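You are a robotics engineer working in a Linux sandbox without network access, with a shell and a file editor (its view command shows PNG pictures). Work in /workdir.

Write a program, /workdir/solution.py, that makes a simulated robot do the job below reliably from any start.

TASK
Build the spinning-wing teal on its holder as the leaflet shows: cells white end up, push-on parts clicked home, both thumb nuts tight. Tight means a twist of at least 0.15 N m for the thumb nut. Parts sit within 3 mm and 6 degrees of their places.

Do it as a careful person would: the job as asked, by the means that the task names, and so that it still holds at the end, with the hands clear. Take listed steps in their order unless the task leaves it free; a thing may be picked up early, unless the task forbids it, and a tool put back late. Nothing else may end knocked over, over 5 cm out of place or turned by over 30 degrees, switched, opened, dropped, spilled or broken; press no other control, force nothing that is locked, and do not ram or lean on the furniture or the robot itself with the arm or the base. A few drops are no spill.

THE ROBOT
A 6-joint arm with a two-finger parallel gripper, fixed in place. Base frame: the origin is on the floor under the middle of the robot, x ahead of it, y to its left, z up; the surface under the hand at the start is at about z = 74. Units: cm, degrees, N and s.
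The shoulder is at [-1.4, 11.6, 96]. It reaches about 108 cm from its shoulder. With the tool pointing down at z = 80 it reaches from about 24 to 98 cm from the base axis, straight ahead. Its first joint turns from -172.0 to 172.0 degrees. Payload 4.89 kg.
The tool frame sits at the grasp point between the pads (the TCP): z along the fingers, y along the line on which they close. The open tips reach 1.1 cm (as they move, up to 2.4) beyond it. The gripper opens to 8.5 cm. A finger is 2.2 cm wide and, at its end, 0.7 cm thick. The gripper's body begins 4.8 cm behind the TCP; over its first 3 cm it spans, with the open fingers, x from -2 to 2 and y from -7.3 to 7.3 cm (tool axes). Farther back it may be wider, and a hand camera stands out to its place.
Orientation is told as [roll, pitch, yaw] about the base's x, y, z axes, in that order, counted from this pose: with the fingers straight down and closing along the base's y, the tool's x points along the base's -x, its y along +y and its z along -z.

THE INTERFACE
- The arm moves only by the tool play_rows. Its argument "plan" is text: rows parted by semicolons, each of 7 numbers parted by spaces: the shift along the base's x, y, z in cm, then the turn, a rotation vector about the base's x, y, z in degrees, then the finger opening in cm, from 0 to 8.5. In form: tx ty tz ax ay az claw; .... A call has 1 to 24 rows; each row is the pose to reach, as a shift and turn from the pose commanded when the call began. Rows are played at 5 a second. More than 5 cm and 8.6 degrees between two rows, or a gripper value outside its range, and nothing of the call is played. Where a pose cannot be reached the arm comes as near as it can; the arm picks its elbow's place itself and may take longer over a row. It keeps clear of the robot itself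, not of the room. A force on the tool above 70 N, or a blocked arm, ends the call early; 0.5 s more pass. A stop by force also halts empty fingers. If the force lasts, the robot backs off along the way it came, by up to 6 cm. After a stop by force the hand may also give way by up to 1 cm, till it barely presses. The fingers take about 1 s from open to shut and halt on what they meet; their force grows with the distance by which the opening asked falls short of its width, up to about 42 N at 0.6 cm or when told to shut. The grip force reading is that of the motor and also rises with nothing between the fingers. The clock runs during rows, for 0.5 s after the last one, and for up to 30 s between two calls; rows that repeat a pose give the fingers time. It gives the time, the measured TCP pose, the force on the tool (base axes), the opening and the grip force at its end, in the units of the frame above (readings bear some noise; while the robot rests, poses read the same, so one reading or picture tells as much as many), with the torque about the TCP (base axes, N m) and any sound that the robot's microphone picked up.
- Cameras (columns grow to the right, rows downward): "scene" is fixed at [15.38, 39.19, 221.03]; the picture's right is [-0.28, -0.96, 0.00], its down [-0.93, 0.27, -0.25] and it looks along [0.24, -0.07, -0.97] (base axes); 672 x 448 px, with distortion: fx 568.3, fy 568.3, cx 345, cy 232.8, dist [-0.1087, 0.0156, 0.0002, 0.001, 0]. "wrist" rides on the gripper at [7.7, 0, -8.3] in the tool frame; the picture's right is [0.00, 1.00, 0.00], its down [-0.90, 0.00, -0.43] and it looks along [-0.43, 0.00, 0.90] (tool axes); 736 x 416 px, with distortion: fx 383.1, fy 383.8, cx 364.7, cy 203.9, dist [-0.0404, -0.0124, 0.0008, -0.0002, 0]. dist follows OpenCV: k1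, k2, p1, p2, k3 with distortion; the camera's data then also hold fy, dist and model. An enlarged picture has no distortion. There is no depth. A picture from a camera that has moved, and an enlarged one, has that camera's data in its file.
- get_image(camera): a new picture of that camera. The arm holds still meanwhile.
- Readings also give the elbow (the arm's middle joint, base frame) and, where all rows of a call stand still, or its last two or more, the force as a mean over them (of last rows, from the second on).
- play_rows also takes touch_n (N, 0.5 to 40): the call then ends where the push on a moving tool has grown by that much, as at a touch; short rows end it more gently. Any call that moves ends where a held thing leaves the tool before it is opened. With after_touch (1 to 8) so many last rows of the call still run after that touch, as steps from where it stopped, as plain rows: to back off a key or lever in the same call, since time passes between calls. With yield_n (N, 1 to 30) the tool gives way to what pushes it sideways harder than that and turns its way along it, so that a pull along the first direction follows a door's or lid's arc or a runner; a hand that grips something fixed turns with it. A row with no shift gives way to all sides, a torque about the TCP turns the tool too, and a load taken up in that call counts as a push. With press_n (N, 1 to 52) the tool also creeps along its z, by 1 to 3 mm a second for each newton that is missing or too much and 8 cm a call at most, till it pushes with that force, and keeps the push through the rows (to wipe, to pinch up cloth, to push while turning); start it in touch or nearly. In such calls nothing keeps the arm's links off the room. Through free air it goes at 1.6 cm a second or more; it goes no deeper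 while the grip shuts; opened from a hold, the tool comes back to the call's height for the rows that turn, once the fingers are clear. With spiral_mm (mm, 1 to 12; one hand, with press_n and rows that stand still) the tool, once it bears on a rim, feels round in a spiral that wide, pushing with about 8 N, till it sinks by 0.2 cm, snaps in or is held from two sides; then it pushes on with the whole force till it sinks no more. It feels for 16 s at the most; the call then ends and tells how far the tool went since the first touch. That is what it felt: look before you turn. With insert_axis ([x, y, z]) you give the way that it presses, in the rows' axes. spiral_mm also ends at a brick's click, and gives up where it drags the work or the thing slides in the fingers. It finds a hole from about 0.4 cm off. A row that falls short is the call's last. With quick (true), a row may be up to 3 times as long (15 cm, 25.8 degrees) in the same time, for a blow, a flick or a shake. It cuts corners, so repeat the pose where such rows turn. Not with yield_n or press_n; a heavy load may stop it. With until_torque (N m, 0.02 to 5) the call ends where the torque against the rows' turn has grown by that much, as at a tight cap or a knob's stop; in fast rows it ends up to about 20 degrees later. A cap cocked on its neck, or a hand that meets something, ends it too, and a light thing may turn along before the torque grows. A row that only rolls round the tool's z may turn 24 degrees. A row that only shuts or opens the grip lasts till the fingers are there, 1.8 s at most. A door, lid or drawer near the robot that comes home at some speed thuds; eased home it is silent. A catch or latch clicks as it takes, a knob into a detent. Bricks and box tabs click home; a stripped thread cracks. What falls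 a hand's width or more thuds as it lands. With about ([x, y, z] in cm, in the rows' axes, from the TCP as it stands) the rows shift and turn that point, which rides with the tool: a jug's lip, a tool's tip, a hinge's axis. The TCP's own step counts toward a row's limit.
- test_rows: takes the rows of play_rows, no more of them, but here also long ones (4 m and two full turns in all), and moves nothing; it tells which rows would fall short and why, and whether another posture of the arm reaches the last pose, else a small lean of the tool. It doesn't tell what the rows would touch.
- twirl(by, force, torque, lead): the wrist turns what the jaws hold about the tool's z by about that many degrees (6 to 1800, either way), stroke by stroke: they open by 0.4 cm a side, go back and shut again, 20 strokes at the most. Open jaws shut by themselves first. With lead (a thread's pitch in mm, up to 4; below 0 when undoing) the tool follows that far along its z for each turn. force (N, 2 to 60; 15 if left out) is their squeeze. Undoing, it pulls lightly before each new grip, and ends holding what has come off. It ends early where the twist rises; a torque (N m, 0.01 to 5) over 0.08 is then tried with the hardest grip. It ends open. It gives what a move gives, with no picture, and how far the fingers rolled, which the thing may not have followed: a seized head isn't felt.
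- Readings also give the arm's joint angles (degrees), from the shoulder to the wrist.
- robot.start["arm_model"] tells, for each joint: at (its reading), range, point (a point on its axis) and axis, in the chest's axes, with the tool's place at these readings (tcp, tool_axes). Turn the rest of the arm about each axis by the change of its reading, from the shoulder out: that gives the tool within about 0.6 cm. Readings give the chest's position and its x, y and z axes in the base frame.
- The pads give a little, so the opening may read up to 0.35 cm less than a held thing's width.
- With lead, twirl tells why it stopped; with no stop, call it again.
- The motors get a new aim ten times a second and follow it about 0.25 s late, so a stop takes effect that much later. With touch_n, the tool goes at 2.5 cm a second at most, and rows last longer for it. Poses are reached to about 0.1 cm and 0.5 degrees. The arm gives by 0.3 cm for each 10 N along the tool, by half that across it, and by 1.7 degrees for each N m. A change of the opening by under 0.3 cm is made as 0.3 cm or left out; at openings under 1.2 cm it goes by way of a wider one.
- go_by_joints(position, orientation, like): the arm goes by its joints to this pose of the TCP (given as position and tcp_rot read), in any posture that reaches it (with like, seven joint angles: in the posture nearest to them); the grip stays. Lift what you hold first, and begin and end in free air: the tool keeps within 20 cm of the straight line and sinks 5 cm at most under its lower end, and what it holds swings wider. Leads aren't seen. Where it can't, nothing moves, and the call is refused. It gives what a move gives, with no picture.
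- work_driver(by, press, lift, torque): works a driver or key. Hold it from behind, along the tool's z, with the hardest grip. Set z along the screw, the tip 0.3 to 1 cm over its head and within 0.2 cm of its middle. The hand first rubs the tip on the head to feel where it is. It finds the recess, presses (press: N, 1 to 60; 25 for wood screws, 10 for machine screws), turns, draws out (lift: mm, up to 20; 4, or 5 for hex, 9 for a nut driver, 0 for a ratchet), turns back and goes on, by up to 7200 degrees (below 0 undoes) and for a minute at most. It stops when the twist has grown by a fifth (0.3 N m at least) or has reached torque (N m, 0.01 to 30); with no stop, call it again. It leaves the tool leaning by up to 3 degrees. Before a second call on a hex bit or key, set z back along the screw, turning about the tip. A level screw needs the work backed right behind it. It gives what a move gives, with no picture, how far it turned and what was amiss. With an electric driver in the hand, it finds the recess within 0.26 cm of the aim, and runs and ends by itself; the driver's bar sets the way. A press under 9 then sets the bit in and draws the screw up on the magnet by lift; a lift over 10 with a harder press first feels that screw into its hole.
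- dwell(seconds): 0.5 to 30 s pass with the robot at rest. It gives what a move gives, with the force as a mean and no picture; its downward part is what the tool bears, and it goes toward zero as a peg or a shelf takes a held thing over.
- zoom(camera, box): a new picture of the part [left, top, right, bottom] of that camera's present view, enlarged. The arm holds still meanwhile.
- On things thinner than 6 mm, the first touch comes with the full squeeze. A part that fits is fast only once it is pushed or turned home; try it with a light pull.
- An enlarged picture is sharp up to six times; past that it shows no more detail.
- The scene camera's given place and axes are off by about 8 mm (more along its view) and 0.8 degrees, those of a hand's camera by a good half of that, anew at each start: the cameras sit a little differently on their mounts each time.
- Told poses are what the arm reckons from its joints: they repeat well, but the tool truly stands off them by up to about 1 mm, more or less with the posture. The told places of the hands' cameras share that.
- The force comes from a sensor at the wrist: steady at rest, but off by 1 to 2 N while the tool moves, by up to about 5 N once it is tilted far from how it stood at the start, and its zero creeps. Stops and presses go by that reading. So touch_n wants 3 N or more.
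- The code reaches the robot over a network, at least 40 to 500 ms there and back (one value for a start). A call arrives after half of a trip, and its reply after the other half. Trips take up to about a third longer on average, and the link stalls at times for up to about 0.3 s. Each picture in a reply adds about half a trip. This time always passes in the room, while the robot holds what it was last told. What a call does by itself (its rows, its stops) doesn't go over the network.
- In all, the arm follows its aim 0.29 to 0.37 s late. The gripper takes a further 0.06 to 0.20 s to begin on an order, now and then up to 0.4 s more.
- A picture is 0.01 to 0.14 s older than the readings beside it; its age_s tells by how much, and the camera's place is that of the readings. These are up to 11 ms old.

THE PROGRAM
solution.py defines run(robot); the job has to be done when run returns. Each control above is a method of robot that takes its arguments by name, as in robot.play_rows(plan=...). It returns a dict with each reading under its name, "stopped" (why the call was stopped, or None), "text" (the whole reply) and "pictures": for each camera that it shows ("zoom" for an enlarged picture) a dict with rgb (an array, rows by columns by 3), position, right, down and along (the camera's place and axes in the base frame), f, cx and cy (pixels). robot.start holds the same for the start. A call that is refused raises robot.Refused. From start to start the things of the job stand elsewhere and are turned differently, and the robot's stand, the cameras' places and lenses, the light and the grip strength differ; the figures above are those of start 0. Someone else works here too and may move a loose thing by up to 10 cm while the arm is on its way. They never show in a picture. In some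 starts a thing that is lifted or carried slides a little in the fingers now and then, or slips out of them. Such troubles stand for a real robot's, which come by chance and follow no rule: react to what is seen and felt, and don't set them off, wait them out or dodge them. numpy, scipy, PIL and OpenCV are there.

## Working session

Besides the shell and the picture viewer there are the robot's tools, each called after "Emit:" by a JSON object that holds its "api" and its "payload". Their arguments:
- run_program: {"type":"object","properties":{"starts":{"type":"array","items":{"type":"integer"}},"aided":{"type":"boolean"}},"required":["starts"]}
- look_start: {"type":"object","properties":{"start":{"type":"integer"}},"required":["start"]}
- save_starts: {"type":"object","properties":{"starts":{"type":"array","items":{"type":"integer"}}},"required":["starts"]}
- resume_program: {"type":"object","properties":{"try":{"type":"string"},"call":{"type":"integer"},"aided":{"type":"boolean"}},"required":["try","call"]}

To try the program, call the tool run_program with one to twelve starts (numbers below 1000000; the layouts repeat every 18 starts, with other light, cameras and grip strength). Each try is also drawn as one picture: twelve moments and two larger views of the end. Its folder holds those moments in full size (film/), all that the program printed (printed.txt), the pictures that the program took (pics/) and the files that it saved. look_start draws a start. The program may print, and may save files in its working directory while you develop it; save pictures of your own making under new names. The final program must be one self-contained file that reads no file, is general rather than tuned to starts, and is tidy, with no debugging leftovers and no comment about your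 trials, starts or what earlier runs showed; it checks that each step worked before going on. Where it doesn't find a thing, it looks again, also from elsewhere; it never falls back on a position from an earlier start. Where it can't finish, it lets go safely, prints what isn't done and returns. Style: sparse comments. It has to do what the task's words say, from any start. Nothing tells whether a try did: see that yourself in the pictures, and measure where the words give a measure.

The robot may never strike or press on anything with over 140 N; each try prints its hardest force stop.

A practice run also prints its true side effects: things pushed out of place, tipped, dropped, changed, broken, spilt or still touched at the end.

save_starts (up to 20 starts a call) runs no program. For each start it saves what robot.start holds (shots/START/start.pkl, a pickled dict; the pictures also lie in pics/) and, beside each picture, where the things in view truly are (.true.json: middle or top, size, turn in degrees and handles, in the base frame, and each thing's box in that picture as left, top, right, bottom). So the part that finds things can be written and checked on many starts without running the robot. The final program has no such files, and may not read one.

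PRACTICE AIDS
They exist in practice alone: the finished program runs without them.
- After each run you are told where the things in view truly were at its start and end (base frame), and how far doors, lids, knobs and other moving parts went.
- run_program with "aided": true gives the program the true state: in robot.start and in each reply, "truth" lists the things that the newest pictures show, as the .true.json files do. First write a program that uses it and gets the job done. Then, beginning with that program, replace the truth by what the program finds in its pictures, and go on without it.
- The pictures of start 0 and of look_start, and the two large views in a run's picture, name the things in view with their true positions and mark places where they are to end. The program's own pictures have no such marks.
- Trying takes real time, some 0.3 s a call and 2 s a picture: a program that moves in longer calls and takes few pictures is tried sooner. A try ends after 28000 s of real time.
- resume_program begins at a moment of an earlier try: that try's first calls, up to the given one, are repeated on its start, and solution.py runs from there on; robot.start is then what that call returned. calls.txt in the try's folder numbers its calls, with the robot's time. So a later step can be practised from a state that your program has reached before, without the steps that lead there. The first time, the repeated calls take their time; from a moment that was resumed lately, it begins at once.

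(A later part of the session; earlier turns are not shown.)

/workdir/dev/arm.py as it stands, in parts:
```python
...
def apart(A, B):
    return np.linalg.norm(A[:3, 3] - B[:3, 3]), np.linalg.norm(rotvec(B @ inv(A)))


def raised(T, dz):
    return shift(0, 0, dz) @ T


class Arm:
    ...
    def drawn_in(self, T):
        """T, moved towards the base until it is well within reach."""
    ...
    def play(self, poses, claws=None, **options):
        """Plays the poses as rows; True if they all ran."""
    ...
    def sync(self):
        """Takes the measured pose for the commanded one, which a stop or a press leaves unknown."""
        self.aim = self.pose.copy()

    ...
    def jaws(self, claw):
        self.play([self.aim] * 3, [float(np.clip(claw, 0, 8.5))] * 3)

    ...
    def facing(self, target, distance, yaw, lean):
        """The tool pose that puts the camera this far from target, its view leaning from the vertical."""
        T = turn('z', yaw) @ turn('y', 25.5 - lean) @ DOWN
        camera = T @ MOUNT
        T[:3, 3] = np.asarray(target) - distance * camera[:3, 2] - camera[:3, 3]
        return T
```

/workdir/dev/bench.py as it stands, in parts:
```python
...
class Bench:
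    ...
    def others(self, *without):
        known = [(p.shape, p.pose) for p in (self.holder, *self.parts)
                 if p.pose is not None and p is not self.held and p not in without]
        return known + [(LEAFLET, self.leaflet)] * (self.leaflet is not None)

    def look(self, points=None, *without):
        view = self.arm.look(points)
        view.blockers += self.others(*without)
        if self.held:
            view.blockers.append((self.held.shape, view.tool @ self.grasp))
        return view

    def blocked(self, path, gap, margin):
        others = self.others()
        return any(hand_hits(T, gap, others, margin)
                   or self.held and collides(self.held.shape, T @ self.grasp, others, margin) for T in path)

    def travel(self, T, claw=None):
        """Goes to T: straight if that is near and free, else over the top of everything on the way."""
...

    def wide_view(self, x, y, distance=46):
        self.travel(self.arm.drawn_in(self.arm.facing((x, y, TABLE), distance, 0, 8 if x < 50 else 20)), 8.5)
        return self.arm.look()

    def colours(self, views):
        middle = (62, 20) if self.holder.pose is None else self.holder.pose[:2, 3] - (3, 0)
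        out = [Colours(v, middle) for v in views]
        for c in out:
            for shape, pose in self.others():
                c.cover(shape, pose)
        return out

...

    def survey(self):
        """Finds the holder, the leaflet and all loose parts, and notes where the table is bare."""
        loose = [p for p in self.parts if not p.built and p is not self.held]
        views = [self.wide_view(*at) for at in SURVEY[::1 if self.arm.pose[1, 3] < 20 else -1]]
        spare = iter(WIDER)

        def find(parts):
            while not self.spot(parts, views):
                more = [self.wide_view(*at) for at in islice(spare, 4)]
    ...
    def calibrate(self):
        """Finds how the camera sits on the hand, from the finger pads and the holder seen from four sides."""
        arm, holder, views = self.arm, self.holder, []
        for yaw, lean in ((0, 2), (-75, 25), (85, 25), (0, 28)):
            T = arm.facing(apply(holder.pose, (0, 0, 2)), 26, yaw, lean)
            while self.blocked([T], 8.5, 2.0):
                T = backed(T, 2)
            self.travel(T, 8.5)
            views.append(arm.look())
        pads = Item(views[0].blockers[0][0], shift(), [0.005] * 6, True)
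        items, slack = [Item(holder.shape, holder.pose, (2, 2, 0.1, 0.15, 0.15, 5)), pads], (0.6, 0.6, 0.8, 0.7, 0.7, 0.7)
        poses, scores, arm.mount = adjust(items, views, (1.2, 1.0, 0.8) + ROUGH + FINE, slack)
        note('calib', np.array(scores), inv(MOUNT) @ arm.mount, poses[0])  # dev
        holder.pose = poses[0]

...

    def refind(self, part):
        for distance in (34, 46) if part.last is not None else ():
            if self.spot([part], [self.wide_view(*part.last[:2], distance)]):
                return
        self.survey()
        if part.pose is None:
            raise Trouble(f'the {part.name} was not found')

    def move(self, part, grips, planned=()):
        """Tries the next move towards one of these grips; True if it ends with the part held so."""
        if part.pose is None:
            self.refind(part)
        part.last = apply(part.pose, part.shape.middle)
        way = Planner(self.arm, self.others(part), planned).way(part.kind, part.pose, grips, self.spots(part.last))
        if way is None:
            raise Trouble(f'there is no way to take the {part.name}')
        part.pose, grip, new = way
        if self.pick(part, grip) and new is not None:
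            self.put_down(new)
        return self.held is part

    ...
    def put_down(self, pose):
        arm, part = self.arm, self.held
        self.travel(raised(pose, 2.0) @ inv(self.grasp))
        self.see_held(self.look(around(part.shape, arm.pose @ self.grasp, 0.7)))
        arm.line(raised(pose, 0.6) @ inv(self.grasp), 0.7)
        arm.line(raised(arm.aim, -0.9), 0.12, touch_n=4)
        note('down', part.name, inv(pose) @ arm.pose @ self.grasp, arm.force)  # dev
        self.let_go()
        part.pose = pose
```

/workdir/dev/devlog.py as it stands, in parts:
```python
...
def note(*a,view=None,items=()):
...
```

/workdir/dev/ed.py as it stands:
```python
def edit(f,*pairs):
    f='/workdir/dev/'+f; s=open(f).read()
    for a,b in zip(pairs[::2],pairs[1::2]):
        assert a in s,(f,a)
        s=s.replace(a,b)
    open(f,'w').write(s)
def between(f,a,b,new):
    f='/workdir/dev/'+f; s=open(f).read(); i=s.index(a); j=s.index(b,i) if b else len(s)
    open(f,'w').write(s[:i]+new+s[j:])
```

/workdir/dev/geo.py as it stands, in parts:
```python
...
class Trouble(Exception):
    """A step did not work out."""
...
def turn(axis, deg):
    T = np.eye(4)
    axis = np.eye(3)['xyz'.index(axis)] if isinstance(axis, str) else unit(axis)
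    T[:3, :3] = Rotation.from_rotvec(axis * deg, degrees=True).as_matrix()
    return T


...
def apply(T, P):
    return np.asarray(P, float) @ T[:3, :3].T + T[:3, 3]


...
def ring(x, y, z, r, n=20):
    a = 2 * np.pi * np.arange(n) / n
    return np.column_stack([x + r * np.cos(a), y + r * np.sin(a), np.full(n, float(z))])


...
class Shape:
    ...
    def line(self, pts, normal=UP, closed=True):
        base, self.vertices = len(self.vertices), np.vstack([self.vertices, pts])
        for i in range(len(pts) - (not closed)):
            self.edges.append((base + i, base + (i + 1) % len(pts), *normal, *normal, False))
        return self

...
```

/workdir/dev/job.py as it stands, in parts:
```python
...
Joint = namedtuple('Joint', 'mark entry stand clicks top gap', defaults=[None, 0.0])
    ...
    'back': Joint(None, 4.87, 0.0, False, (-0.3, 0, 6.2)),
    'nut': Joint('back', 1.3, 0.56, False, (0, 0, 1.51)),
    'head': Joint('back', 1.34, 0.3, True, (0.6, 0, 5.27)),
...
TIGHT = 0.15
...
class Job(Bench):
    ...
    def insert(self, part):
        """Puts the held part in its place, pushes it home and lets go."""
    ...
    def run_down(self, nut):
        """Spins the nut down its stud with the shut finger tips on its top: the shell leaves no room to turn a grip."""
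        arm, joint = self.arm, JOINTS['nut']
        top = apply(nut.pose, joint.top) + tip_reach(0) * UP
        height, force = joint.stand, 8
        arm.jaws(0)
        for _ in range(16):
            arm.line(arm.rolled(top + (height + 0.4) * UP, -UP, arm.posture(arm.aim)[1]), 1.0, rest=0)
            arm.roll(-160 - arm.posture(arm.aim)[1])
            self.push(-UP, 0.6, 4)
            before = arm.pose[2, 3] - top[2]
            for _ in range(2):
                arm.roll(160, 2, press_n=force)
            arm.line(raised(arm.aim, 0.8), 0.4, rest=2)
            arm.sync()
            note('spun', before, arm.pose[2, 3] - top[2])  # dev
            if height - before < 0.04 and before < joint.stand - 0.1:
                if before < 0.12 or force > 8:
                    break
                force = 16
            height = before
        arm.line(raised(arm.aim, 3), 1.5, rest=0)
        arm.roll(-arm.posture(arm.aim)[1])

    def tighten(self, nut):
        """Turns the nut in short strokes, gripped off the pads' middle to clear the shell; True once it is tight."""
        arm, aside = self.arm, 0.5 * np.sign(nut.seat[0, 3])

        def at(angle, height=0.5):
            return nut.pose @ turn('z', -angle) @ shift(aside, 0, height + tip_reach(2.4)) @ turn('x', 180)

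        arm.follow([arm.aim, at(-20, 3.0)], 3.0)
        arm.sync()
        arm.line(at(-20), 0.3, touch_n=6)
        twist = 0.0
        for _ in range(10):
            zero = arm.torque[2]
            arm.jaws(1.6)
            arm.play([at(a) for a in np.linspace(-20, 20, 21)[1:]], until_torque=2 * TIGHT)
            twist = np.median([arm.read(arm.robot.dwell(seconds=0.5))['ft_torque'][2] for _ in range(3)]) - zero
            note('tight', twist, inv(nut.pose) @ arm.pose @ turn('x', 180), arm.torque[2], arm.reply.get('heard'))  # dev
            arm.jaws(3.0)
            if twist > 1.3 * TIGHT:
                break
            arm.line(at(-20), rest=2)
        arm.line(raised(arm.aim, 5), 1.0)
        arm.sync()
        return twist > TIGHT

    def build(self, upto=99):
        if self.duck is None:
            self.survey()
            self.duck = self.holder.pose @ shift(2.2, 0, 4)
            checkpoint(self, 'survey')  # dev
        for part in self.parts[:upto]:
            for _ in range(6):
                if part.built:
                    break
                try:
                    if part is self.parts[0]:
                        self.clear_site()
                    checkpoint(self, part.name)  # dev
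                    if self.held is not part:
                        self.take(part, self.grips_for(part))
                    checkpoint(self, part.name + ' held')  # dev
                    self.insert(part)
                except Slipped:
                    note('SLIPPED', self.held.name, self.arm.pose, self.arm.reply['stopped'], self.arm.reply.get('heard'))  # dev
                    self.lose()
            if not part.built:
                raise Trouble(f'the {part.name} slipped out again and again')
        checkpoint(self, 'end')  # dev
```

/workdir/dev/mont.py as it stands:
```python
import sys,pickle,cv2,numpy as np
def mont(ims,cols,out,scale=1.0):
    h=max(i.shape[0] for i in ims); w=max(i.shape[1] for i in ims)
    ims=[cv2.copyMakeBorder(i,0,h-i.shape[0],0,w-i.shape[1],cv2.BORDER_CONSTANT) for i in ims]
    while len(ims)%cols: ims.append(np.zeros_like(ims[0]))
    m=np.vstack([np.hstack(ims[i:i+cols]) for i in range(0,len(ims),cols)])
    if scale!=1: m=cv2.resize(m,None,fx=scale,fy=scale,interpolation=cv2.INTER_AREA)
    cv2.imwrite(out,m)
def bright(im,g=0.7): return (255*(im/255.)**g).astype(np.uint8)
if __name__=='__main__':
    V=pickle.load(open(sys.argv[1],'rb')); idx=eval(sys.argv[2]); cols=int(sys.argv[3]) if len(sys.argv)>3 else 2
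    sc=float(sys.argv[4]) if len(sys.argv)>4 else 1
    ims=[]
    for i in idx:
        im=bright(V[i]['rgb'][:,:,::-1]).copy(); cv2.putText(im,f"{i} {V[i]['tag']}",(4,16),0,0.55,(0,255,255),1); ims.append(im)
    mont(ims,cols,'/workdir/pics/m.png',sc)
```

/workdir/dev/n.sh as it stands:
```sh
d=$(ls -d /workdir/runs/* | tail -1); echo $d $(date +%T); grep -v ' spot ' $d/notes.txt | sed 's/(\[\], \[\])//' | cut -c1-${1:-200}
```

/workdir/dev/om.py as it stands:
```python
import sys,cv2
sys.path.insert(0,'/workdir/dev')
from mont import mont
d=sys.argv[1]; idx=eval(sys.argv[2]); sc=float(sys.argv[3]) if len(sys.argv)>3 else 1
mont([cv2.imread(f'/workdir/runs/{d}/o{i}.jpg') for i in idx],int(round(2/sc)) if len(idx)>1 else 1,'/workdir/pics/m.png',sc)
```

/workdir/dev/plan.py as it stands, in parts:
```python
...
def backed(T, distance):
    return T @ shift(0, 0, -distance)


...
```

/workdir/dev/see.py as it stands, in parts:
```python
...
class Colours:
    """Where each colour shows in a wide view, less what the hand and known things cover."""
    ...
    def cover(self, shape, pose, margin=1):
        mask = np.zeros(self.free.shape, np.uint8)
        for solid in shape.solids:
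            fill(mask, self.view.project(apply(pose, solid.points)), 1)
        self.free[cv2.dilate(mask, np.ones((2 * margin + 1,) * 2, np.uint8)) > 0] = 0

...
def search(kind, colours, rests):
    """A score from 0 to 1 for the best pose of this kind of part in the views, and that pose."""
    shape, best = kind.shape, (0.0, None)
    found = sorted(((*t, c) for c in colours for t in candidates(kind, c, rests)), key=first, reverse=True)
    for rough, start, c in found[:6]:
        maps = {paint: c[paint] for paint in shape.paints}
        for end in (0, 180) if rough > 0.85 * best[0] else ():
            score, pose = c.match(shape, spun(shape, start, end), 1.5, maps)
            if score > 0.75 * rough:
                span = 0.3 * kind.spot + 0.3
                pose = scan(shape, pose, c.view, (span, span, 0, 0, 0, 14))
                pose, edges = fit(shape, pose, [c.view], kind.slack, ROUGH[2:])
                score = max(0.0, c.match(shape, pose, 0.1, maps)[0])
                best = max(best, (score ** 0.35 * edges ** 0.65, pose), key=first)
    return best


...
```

View /workdir/pics/m.png

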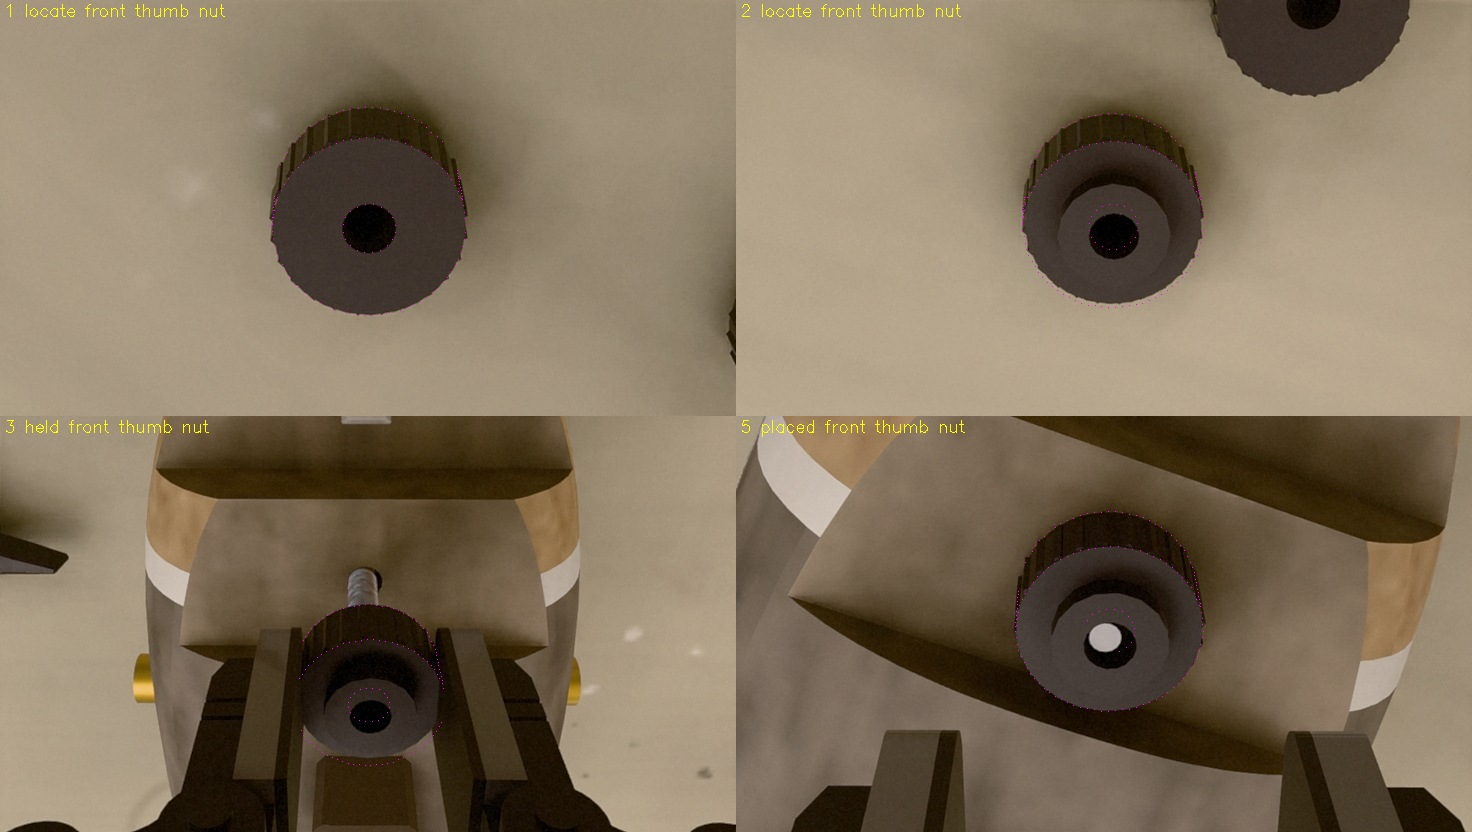

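```bash
cd /workdir
python3 - <<'E'
import sys; sys.path.insert(0,'/workdir/dev')
from ed import *
between('bench.py','    def colours(','    def survey(','''    def colours(self, views, middle=None):
        if middle is None:
            middle = (62, 20) if self.holder.pose is None else self.holder.pose[:2, 3] - (3, 0)
        out = [Colours(v, middle) for v in views]
        for c in out:
            for shape, pose in self.others():
                c.cover(shape, pose)
        return out

    def spot(self, parts, views, passes=(True, False), middle=None):
        """Looks for these parts in the views, first as they usually lie, then in any way; True if all were found."""
        colours = self.colours(views, middle)
        for usual in passes:
            for part in sorted((p for p in parts if p.pose is None), key=lambda p: list(KINDS).index(p.kind.name)):
                score, pose = search(part.kind, colours, part.kind.usual if usual else part.kind.rests)
                note('spot', part.name, score, pose)  # dev
                if score > (0.62 if usual else 0.52):
                    part.pose = pose
                    for c in colours:
                        c.cover(part.shape, pose)
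        return all(p.pose is not None for p in parts)

''')
between('bench.py','    def refind(','    def move(','''    def inspect(self, part):
        """Tells from close by which way up a part lies; False if it is not there."""
        middle = apply(part.pose, part.shape.middle)
        near = ring(*middle, part.shape.radius + 2.5)
        self.overlook(middle, 17 + 1.5 * part.shape.radius, 20)
        part.pose = None
        view = self.look(near)
        self.spot([part], [view], [False], middle[:2])
        note('inspect', part.name, part.pose, view=view, items=[(part.shape, part.pose)] * (part.pose is not None))  # dev
        return part.pose is not None

    def refind(self, part):
        for distance in (34, 46) if part.last is not None else ():
            if self.spot([part], [self.wide_view(*part.last[:2], distance)], [False]) and self.inspect(part):
                return
        self.survey()
        if part.pose is None or not self.inspect(part):
            raise Trouble(f'the {part.name} was not found')

''')
between('bench.py','    def wide_view(','    def colours(','''    def overlook(self, target, distance, lean, yaw=0):
        T = self.arm.drawn_in(self.arm.facing(target, distance, yaw, lean))
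        while self.blocked([T], 8.5, 2.0):
            T = self.arm.drawn_in(raised(T, 2))
        self.travel(T, 8.5)

    def wide_view(self, x, y, distance=46):
        self.overlook((x, y, TABLE), distance, 8 if x < 50 else 20)
        return self.arm.look()

''')
edit('bench.py','''            T = arm.facing(apply(holder.pose, (0, 0, 2)), 26, yaw, lean)
            while self.blocked([T], 8.5, 2.0):
                T = backed(T, 2)
            self.travel(T, 8.5)
''','''            self.overlook(apply(holder.pose, (0, 0, 2)), 26, lean, yaw)
''','arm.line(raised(arm.aim, -0.9), 0.12, touch_n=4)','arm.line(raised(arm.aim, -1.4), 0.12, touch_n=4)')
edit('see.py','''    for rough, start, c in found[:6]:''','''    for rough, start, c in found[:4 + 2 * len(rests)]:''',"if rough > 0.85 * best[0] else ()","if rough > 0.8 * best[0] else ()")
E
echo /workdir/runs/020_start0/cp202.pkl > dev/resume.txt; python3 -c "import solution"
```

```text
(no output)
```

Emit:
{"api": "resume_program", "payload": {"try": "020_start0", "call": 202}}

```text
start 0: the program ran to its end; ended at 484 s after 1 calls; force stops 0; side effects: none; picture: runs/021_start0/film.png
truly, at the start (base frame, cm): battery cell middle [47.8, 23.0, 75.6], turned -154.0 degrees; battery cell middle [43.1, 47.4, 75.6], turned -53.0 degrees; teal tail middle [74.8, 35.1, 74.4], turned -8.0 degrees; back shell middle [73.6, 50.7, 77.2], turned 172.0 degrees; belly shell middle [55.8, 34.7, 78.5], turned -178.0 degrees; wing motor middle [74.5, 23.7, 76.2], turned -14.0 degrees; battery bridge middle [71.2, 62.7, 74.5], turned -67.0 degrees; remote receiver middle [69.7, 2.3, 74.6], turned -139.0 degrees; thumb nut middle [47.7, 58.5, 74.7], turned 144.0 degrees; thumb nut middle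 [44.7, 64.1, 74.7], turned -7.0 degrees; teal head middle [56.7, 4.8, 75.7], turned 74.0 degrees; decoy wing middle [49.3, -14.0, 76.0], turned 0.0 degrees; decoy wing middle [60.3, -14.0, 76.0], turned 0.0 degrees
truly, at the end (base frame, cm): teal tail middle [72.1, 18.9, 81.5], turned 180.0 degrees; back shell middle [59.8, 19.1, 85.2], turned -180.0 degrees; belly shell middle [59.6, 19.0, 82.5], turned 180.0 degrees; thumb nut middle [53.0, 19.0, 87.0], turned 109.0 degrees; thumb nut middle [44.7, 64.1, 74.7], turned -7.0 degrees; teal head middle [56.7, 4.8, 75.7], turned 74.0 degrees; decoy wing middle [49.3, -14.0, 76.0], turned 0.0 degrees; decoy wing middle [60.3, -14.0, 76.0], turned 0.0 degrees
lse]) and self.inspect(part):
                          ~~~~~~~~~~~~~~^^^^^^^^^^^^^^^^^^^^^^^^^^
  File "/workdir/dev/bench.py", line 66, in wide_view
    self.overlook((x, y, TABLE), distance, 8 if x < 50 else 20)
    ~~~~~~~~~~~~~^^^^^^^^^^^^^^^^^^^^^^^^^^^^^^^^^^^^^^^^^^^^^^
  File "/workdir/dev/bench.py", line 63, in overlook
    self.travel(T, 8.5)
    ~~~~~~~~~~~^^^^^^^^
  File "/workdir/dev/bench.py", line 57, in travel
    arm.follow(arm.route(T, height), claw)
    ~~~~~~~~~~^^^^^^^^^^^^^^^^^^^^^^^^^^^^
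  File "/workdir/dev/arm.py", line 136, in follow
    raise Trouble('the arm was stopped on its way: ' + str(self.reply['stopped']))
geo.Trouble: the arm was stopped on its way: None
```

```bash
cd /workdir; sh dev/n.sh 150; grep spot runs/021*/notes.txt
```

```text
/workdir/runs/021_start0 19:08:48
202 == CP front thumb nut
203 EXC Trouble('the arm was stopped on its way: None')
```

```bash
cd /workdir; echo /workdir/runs/015_start0/cp194.pkl > dev/resume.txt
```

```text
(no output)
```

Emit:
{"api": "resume_program", "payload": {"try": "015_start0", "call": 194}}

```text
start 0: the program ran to its end; ended at 752 s after 152 calls; force stops 0; side effects: none; picture: runs/022_start0/film.png
truly, at the start (base frame, cm): battery cell middle [47.8, 23.0, 75.6], turned -154.0 degrees; battery cell middle [43.1, 47.4, 75.6], turned -53.0 degrees; teal tail middle [74.8, 35.1, 74.4], turned -8.0 degrees; back shell middle [73.6, 50.7, 77.2], turned 172.0 degrees; belly shell middle [55.8, 34.7, 78.5], turned -178.0 degrees; wing motor middle [74.5, 23.7, 76.2], turned -14.0 degrees; battery bridge middle [71.2, 62.7, 74.5], turned -67.0 degrees; remote receiver middle [69.7, 2.3, 74.6], turned -139.0 degrees; thumb nut middle [47.7, 58.5, 74.7], turned 144.0 degrees; thumb nut middle [44.7, 64.1, 74.7], turned -7.0 degrees; teal head middle [56.7, 4.8, 75.7], turned 74.0 degrees; decoy wing middle [49.3, -14.0, 76.0], turned 0.0 degrees; decoy wing middle [60.3, -14.0, 76.0], turned 0.0 degrees
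truly, at the end (base frame, cm): teal tail middle [72.1, 18.9, 81.5], turned 180.0 degrees; back shell middle [59.8, 19.1, 85.2], turned -180.0 degrees; belly shell middle [59.6, 19.0, 82.5], turned 180.0 degrees; thumb nut middle [53.0, 19.0, 86.4], turned 89.0 degrees; thumb nut middle [44.7, 64.1, 74.7], turned -7.0 degrees; teal head middle [56.7, 4.8, 75.7], turned 74.0 degrees; decoy wing middle [49.3, -14.0, 76.0], turned 0.0 degrees; decoy wing middle [60.3, -14.0, 76.0], turned 0.0 degrees; leaflet middle [92.7, 18.1, 87.3], turned -92.0 degrees
Traceback (most recent call last):
  File "/workdir/dev/devlog.py", line 55, in session
    try: go(job)
         ~~^^^^^
  File "solution.py", line 4, in <lambda>
    def run(robot): devlog.session(robot,Job,lambda j:j.build())
                                                      ~~~~~~~^^
  File "/workdir/dev/job.py", line 223, in build
    self.insert(part)
    ~~~~~~~~~~~^^^^^^
  File "/workdir/dev/job.py", line 150, in insert
    raise Trouble(f'the {part.name} is not home')
geo.Trouble: the front thumb nut is not home
```

```bash
cd /workdir; sh dev/n.sh 150; grep spot runs/022*/notes.txt
```

```text
/workdir/runs/022_start0 19:18:34
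194 == CP front thumb nut
196 locate front thumb nut 0.88 <-0.05 -0.01 -0.01|-0.0 -0.0 -0.0> #1
199 pick front thumb nut -0.03 <0.03 0.00 0.02|0.1 -0.2 0.2> [-1.30 0.30 0.00]
200 == CP front thumb nut held
202 held front thumb nut 0.96 <0.04 0.00 0.04|-0.1 0.2 0.0> free 0.95 <0.01 0.00 0.08|-0.1 -0.1 0.0> #2
202 mark 0.78 <-0.02 -0.05 -0.00|0.0 0.0 0.1> #3
204 touch <-0.03 0.02 1.14|-0.0 -0.3 -0.1> [-1.80 -0.50 -0.30] None
205 spiral <0.02 0.06 0.55|-0.1 0.3 0.4> [-0.90 0.10 1.10] None stopped in row 3: it sank and bears again, or is held from two sides; the commanded po
214 spun 0.62 1.00
221 spun 0.50 0.94
228 spun 0.42 0.84
235 spun 0.31 0.76
242 spun 0.24 0.61
249 spun 0.16 0.54
256 spun 0.09 0.41
263 spun -0.01 0.47
270 spun -0.01 0.54
279 tight 0.02 <0.50 0.08 2.86|0.2 0.0 2.4> 0.04 None
286 tight 0.00 <0.45 0.17 2.84|0.2 0.1 15.4> -0.02 None
293 tight -0.03 <0.43 0.16 2.84|0.3 0.1 15.0> -0.02 None
300 tight -0.01 <0.46 0.17 2.85|0.3 -0.0 15.4> 0.01 None
307 tight -0.01 <0.47 0.17 2.85|0.4 -0.0 15.8> -0.03 None
314 tight -0.04 <0.42 0.17 2.86|0.2 0.1 15.9> 0.03 None
321 tight -0.03 <0.44 0.17 2.87|0.1 -0.2 15.9> 0.07 None
328 tight -0.02 <0.46 0.18 2.88|0.1 0.3 16.1> -0.03 None
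335 tight -0.08 <0.44 0.19 2.90|0.1 -0.0 16.2> 0.02 None
342 tight -0.07 <0.48 0.20 2.91|0.4 0.2 16.5> -0.08 None
346 placed front thumb nut 0.92 <0.01 0.06 -0.02|-0.2 -0.1 0.1> #4
346 EXC Trouble('the front thumb nut is not home')
```

```bash
cd /workdir; python3 - <<'E'
import sys; sys.path.insert(0,'/workdir/dev')
from ed import *
edit('job.py',"'nut': Joint('back'","'nut': Joint('belly'",'height, force = joint.stand, 8','height, stalls = np.inf, 0','press_n=force','press_n=8 + 4 * stalls',
'''            if height - before < 0.04 and before < joint.stand - 0.1:
                if before < 0.12 or force > 8:
                    break
                force = 16
''','''            if height - before < 0.04:
                stalls += 1
                if before < 0.12 or stalls > 3:
                    break
''')
between('job.py','        twist = 0.0\n','    def build(','''        for torque in np.linspace(2 * TIGHT, 1.2 * TIGHT, 14):
            arm.jaws(1.6)
            arm.play([at(a) for a in np.linspace(-20, 20, 21)[1:]], until_torque=torque)
            tight = 'torque' in str(arm.reply['stopped']) and apart(arm.pose, at(-20))[1] < 10
            note('tight', torque, inv(nut.pose) @ arm.pose @ turn('x', 180), arm.torque[2], arm.reply.get('heard'), arm.reply['stopped'])  # dev
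            arm.jaws(3.0)
            if tight:
                break
            arm.sync()
            arm.line(at(-20), rest=2)
        arm.line(raised(arm.aim, 5), 1.0)
        arm.sync()
        return tight

''')
E
python3 -c "import solution"
```

```text
(no output)
```

Emit:
{"api": "resume_program", "payload": {"try": "015_start0", "call": 194}}

```text
start 0: the program ran to its end; ended at 489 s after 13 calls; force stops 0; side effects: none; picture: runs/023_start0/film.png
truly, at the start (base frame, cm): battery cell middle [47.8, 23.0, 75.6], turned -154.0 degrees; battery cell middle [43.1, 47.4, 75.6], turned -53.0 degrees; teal tail middle [74.8, 35.1, 74.4], turned -8.0 degrees; back shell middle [73.6, 50.7, 77.2], turned 172.0 degrees; belly shell middle [55.8, 34.7, 78.5], turned -178.0 degrees; wing motor middle [74.5, 23.7, 76.2], turned -14.0 degrees; battery bridge middle [71.2, 62.7, 74.5], turned -67.0 degrees; remote receiver middle [69.7, 2.3, 74.6], turned -139.0 degrees; thumb nut middle [47.7, 58.5, 74.7], turned 144.0 degrees; thumb nut middle [44.7, 64.1, 74.7], turned -7.0 degrees; teal head middle [56.7, 4.8, 75.7], turned 74.0 degrees; decoy wing middle [49.3, -14.0, 76.0], turned 0.0 degrees; decoy wing middle [60.3, -14.0, 76.0], turned 0.0 degrees
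truly, at the end (base frame, cm): teal tail middle [72.1, 18.9, 81.5], turned 180.0 degrees; back shell middle [59.8, 19.1, 85.2], turned -180.0 degrees; belly shell middle [59.6, 19.0, 82.5], turned 180.0 degrees; thumb nut middle [53.0, 19.0, 87.0], turned 101.0 degrees; thumb nut middle [44.7, 64.1, 74.7], turned -7.0 degrees; teal head middle [56.7, 4.8, 75.7], turned 74.0 degrees; decoy wing middle [49.3, -14.0, 76.0], turned 0.0 degrees; decoy wing middle [60.3, -14.0, 76.0], turned 0.0 degrees; leaflet middle [92.7, 18.1, 87.3], turned -92.0 degrees
/workdir/dev/job.py:165: RuntimeWarning: invalid value encountered in multiply
  arm.line(arm.rolled(top + (height + 0.4) * UP, -UP, arm.posture(arm.aim)[1]), 1.0, rest=0)
  r = _umath_linalg.det(a, signature=signature)
3]).as_rotvec(degrees=True)
           ~~~~~~~~~~~~~~~~~~~~^^^^^^^^^^^
  File "scipy/spatial/transform/_rotation.pyx", line 1159, in scipy.spatial.transform._rotation.Rotation.from_matrix
    u, s, vh = gufunc(a, signature=signature)
               ~~~~~~^^^^^^^^^^^^^^^^^^^^^^^^
    raise LinAlgError("SVD did not converge")
numpy.linalg.LinAlgError: SVD did not converge
```

```bash
cd /workdir; sh dev/n.sh 150; grep spot runs/023*/notes.txt
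```

```text
/workdir/runs/023_start0 19:20:37
194 == CP front thumb nut
196 locate front thumb nut 0.88 <-0.05 -0.01 -0.01|-0.0 -0.0 -0.0> #1
199 pick front thumb nut -0.03 <0.01 0.00 0.03|0.1 -0.2 0.2> [-1.20 -0.10 0.40]
200 == CP front thumb nut held
202 held front thumb nut 0.94 <0.04 0.00 0.04|-0.1 0.2 -0.0> free 0.95 <0.01 0.01 0.08|-0.1 -0.1 -0.0> #2
202 mark 0.83 <-0.00 0.06 -0.00|-0.0 0.0 0.1> #3
204 touch <0.03 -0.04 0.57|0.1 0.2 -0.1> [-0.90 0.30 0.20] None
207 EXC LinAlgError('SVD did not converge')
```

```bash
cd /workdir; sed -i 's/height, stalls = np.inf, 0/height, stalls = joint.stand + 0.2, 0/' dev/job.py; python3 -c "import solution"
```

```text
(no output)
```

Emit:
{"api": "resume_program", "payload": {"try": "015_start0", "call": 194}}

```text
start 0: the program ran to its end; ended at 1191 s after 351 calls; force stops 0; side effects: teal head on the floor; picture: runs/024_start0/film.png
truly, at the start (base frame, cm): battery cell middle [47.8, 23.0, 75.6], turned -154.0 degrees; battery cell middle [43.1, 47.4, 75.6], turned -53.0 degrees; teal tail middle [74.8, 35.1, 74.4], turned -8.0 degrees; back shell middle [73.6, 50.7, 77.2], turned 172.0 degrees; belly shell middle [55.8, 34.7, 78.5], turned -178.0 degrees; wing motor middle [74.5, 23.7, 76.2], turned -14.0 degrees; battery bridge middle [71.2, 62.7, 74.5], turned -67.0 degrees; remote receiver middle [69.7, 2.3, 74.6], turned -139.0 degrees; thumb nut middle [47.7, 58.5, 74.7], turned 144.0 degrees; thumb nut middle [44.7, 64.1, 74.7], turned -7.0 degrees; teal head middle [56.7, 4.8, 75.7], turned 74.0 degrees; decoy wing middle [49.3, -14.0, 76.0], turned 0.0 degrees; decoy wing middle [60.3, -14.0, 76.0], turned 0.0 degrees
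truly, at the end (base frame, cm): teal tail middle [72.1, 18.9, 81.5], turned 180.0 degrees; back shell middle [59.8, 19.1, 85.2], turned -180.0 degrees; belly shell middle [59.6, 19.0, 82.5], turned 180.0 degrees; thumb nut middle [53.0, 19.0, 86.4], turned 74.0 degrees; thumb nut middle [69.6, 19.0, 85.2], turned -29.0 degrees; teal head middle [-6.3, 29.7, 1.3], turned 122.0 degrees; decoy wing middle [49.3, -14.0, 76.0], turned 0.0 degrees; decoy wing middle [60.3, -14.1, 76.0], turned -6.0 degrees; leaflet middle [92.7, 18.1, 87.3], turned -92.0 degrees
Traceback (most recent call last):
  File "/workdir/dev/devlog.py", line 55, in session
    try: go(job)
         ~~^^^^^
  File "solution.py", line 4, in <lambda>
    def run(robot): devlog.session(robot,Job,lambda j:j.build())
                                                      ~~~~~~~^^
  File "/workdir/dev/job.py", line 220, in build
    self.take(part, self.grips_for(part))
    ~~~~~~~~~^^^^^^^^^^^^^^^^^^^^^^^^^^^^
  File "/workdir/dev/bench.py", line 180, in take
    raise Trouble(f'the {part.name} could not be taken')
geo.Trouble: the right wing could not be taken
```

```bash
cd /workdir; sh dev/n.sh 150; grep spot runs/024*/notes.txt
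```

```text
/workdir/runs/024_start0 19:39:32
194 == CP front thumb nut
196 locate front thumb nut 0.88 <-0.05 -0.01 -0.01|-0.0 -0.0 -0.0> #1
199 pick front thumb nut -0.03 <0.03 0.01 0.02|0.1 -0.2 0.2> [-1.30 0.20 0.20]
200 == CP front thumb nut held
202 held front thumb nut 0.96 <0.04 0.00 0.04|-0.1 0.2 -0.0> free 0.95 <0.01 0.01 0.09|-0.2 -0.1 -0.0> #2
202 mark 0.46 <0.02 -0.01 -0.00|-0.0 0.0 -0.0> #3
204 touch <-0.00 0.03 0.56|0.2 0.1 -0.1> [-1.50 -0.20 0.70] None
213 spun 0.58 1.00
220 spun 0.49 0.91
227 spun 0.41 0.81
234 spun 0.34 0.65
241 spun 0.25 0.61
248 spun 0.14 0.47
255 spun 0.05 0.45
262 spun -0.01 0.49
269 spun -0.03 0.49
275 tight 0.30 <0.52 0.11 2.95|-0.3 0.1 5.7> -0.20 None stopped in row 8: the torque grew by the amount asked; the commanded pose is now the measu
279 tight 0.29 <0.46 0.06 2.90|0.2 0.0 3.2> -0.15 None stopped in row 9: the torque grew by the amount asked; the commanded pose is now the measu
283 tight 0.28 <0.49 0.03 2.89|0.1 0.0 0.4> -0.24 None stopped in row 11: the torque grew by the amount asked; the commanded pose is now the meas
287 tight 0.27 <0.46 0.16 2.88|-0.0 0.0 18.1> -0.25 None stopped in row 3: the torque grew by the amount asked; the commanded pose is now the measu
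290 placed front thumb nut 0.92 <-0.00 0.03 -0.03|-0.2 -0.1 0.0> #4
290 == CP rear thumb nut
292 locate rear thumb nut 0.90 <-0.02 -0.06 -0.01|-0.0 -0.0 -0.0> #5
295 pick rear thumb nut 0.00 <0.00 -0.02 -0.01|0.2 0.2 -0.0> [-1.70 0.60 -0.20]
296 == CP rear thumb nut held
297 SLIPPED rear thumb nut <53.11 55.79 91.66|-54.9 171.4 0.3> stopped in row 8: the held thing left the tool; the commanded pose is now the measured 
298 == CP rear thumb nut
302 inspect rear thumb nut <48.94 60.38 74.01|0.0 0.0 -1.9> #6
304 locate rear thumb nut 0.86 <-0.01 -0.04 -0.01|-0.0 -0.0 -0.0> #7
307 pick rear thumb nut -0.08 <0.00 0.02 -0.04|0.2 0.1 0.0> [-1.50 0.50 0.00]
308 == CP rear thumb nut held
310 held rear thumb nut 0.94 <-0.02 0.01 0.05|-0.1 0.1 -0.0> free 0.94 <-0.06 0.01 0.09|-0.1 -0.1 -0.0> #8
310 mark 0.55 <0.01 0.00 0.00|-0.0 0.0 -0.0> #9
312 touch <0.01 0.01 0.56|0.1 -0.0 -0.3> [-1.30 0.50 0.50] None
321 spun 0.58 1.02
328 spun 0.51 0.91
335 spun 0.44 0.78
342 spun 0.33 0.71
349 spun 0.23 0.59
356 spun 0.14 0.51
363 spun 0.05 0.41
370 spun -0.01 0.39
377 spun -0.01 0.52
383 tight 0.30 <-0.50 -0.01 2.93|0.1 0.0 2.7> -0.09 None stopped in row 10: the torque grew by the amount asked; the commanded pose is now the meas
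387 tight 0.29 <-0.51 -0.03 2.91|0.1 0.0 4.7> -0.22 None stopped in row 9: the torque grew by the amount asked; the commanded pose is now the measu
391 tight 0.28 <-0.55 -0.04 2.87|0.2 0.0 5.3> -0.28 None stopped in row 9: the torque grew by the amount asked; the commanded pose is now the measu
395 tight 0.27 <-0.54 -0.05 2.89|0.2 0.1 5.2> -0.27 None stopped in row 9: the torque grew by the amount asked; the commanded pose is now the measu
399 tight 0.26 <-0.57 -0.04 2.89|0.1 0.1 4.6> -0.24 None stopped in row 9: the torque grew by the amount asked; the commanded pose is now the measu
403 tight 0.25 <-0.50 -0.16 2.91|0.1 0.2 18.0> -0.33 None stopped in row 3: the torque grew by the amount asked; the commanded pose is now the measu
406 placed rear thumb nut 0.91 <-0.01 0.01 -0.04|-0.1 -0.1 0.1> #10
406 == CP head
408 locate head 0.90 <0.04 -0.15 -0.13|-0.3 -0.1 1.7> #11
411 pick head 0.01 <0.07 -0.03 -0.12|0.3 -0.3 0.0> [0.70 -0.60 4.90]
414 held head 0.31 <0.12 -0.05 -0.00|-0.0 2.6 0.1> free 0.47 <-0.01 -0.06 0.24|0.6 -15.8 -0.8> #12
416 down head <0.07 -0.01 0.22|-0.1 -0.0 0.0> [-2.00 -1.40 0.40]
420 locate head 0.43 <1.52 0.36 0.12|0.0 1.1 9.2> #13
424 inspect head <56.72 4.71 74.01|-1.6 -0.7 127.3> #14
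426 locate head 0.59 <0.03 0.22 -0.17|1.1 -2.2 -8.3> #15
428 locate head 0.59 <0.06 0.13 -0.14|1.6 -1.7 -2.2> #16
431 pick head -0.12 <-0.01 0.04 -0.11|0.4 0.1 0.1> [-1.40 0.30 0.20]
434 held head 0.54 <-0.08 0.10 -0.04|0.5 -8.1 0.4> free 0.51 <0.20 0.04 -0.40|0.2 -1.5 0.1> #17
436 down head <-0.03 -0.05 -0.00|0.2 0.2 -0.3> [-1.60 0.80 1.00]
440 locate head 0.60 <0.34 -0.12 0.03|1.7 0.3 0.4> #18
443 pick head -0.12 <0.01 0.00 -0.02|-0.0 0.5 -0.4> [-1.50 0.10 -0.10]
444 == CP head held
446 held head 0.35 <-0.18 0.02 -0.02|-0.0 -0.1 0.4> free 0.47 <0.28 0.03 -0.33|0.1 -2.2 0.2> #19
446 mark 0.73 <-0.02 0.01 -0.00|0.0 0.0 0.0> #20
448 touch <0.53 0.12 0.76|0.4 -0.4 0.0> [-1.60 -0.30 -1.00] None
449 spiral <1.34 -0.31 -0.03|0.7 0.9 0.0> [-0.80 -1.50 8.50] None None
450 push 24 <1.37 -0.37 -0.10|0.5 0.7 0.0> [-2.00 0.40 1.00] None
452 push 32 <1.36 -0.37 -0.10|0.5 0.5 0.0> [-3.80 0.50 1.40] None
459 press <-0.07 0.05 1.88|0.4 -0.1 -0.2> [-0.90 -0.20 -0.60] None
461 placed head 0.07 <0.05 0.04 -0.08|-0.1 0.0 -0.1> #21
461 == CP right wing
463 locate right wing 0.64 <0.07 0.05 -0.05|0.0 0.0 0.1> #22
466 pick right wing 0.20 <0.07 -0.07 -0.08|-0.5 -0.0 0.5> [-1.20 0.60 -0.10]
470 locate right wing 0.63 <0.00 -0.05 -0.02|0.0 0.0 -0.3> #23
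473 pick right wing 0.20 <0.06 -0.00 -0.05|-0.5 -0.0 0.2> [-1.30 -0.20 0.20]
477 locate right wing 0.73 <0.01 -0.07 -0.02|0.1 0.1 -0.6> #24
480 pick right wing 0.20 <0.09 -0.02 -0.05|-0.4 -0.1 0.1> [-1.20 0.30 -0.60]
484 locate right wing 0.75 <-0.02 -0.07 -0.02|0.1 0.1 -0.6> #25
487 pick right wing 0.20 <0.09 -0.02 -0.11|-0.5 0.3 0.0> [-1.50 0.00 0.30]
491 locate right wing 0.75 <0.04 -0.10 -0.01|0.1 0.0 -0.5> #26
494 pick right wing 0.20 <0.07 -0.01 -0.10|-0.4 0.2 0.5> [-1.00 0.40 -0.30]
498 locate right wing 0.75 <-0.04 -0.08 -0.01|0.1 0.0 -0.8> #27
501 pick right wing 0.20 <0.05 -0.03 -0.08|-0.4 0.2 0.1> [-1.30 0.00 0.00]
505 locate right wing 0.73 <-0.01 -0.09 -0.01|0.1 0.0 -0.5> #28
508 pick right wing 0.20 <0.09 -0.01 -0.04|-0.3 0.1 0.0> [-1.20 0.80 0.50]
512 locate right wing 0.77 <-0.00 -0.09 -0.01|0.0 0.0 -0.5> #29
515 pick right wing 0.20 <0.08 -0.01 -0.07|-0.3 0.1 -0.0> [-1.10 0.30 0.40]
519 locate right wing 0.74 <0.02 -0.07 0.01|0.0 0.0 -0.6> #30
522 pick right wing 0.20 <0.04 -0.04 -0.05|-0.2 0.1 0.4> [-1.30 0.20 0.30]
526 locate right wing 0.73 <-0.01 -0.11 0.00|0.0 0.0 -0.8> #31
529 pick right wing 0.20 <0.11 -0.00 -0.00|-0.2 0.0 0.2> [-1.20 0.20 0.10]
533 locate right wing 0.76 <-0.02 -0.05 -0.01|0.0 0.0 -0.6> #32
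536 pick right wing 0.20 <0.01 -0.00 -0.05|-0.1 0.0 0.1> [-0.80 0.30 -0.50]
540 locate right wing 0.75 <-0.02 -0.05 -0.00|0.0 0.0 -0.3> #33
543 pick right wing 0.20 <0.07 0.01 -0.06|-0.1 -0.0 0.3> [-1.50 0.10 0.10]
545 EXC Trouble('the right wing could not be taken')
300 spot rear thumb nut 0.92 <48.96 60.37 73.99|-0.0 0.0 179.6>
302 spot rear thumb nut 0.90 <48.94 60.38 74.01|0.0 0.0 -1.9>
422 spot head 0.57 <56.46 4.73 73.90|4.0 1.5 128.4>
424 spot head 0.63 <56.72 4.71 74.01|-1.6 -0.7 127.3>
```

```bash
cd /workdir; python3 dev/om.py 024_start0 "[11,12,13,14,17,18,19,21]"
```

```text
(no output)
```

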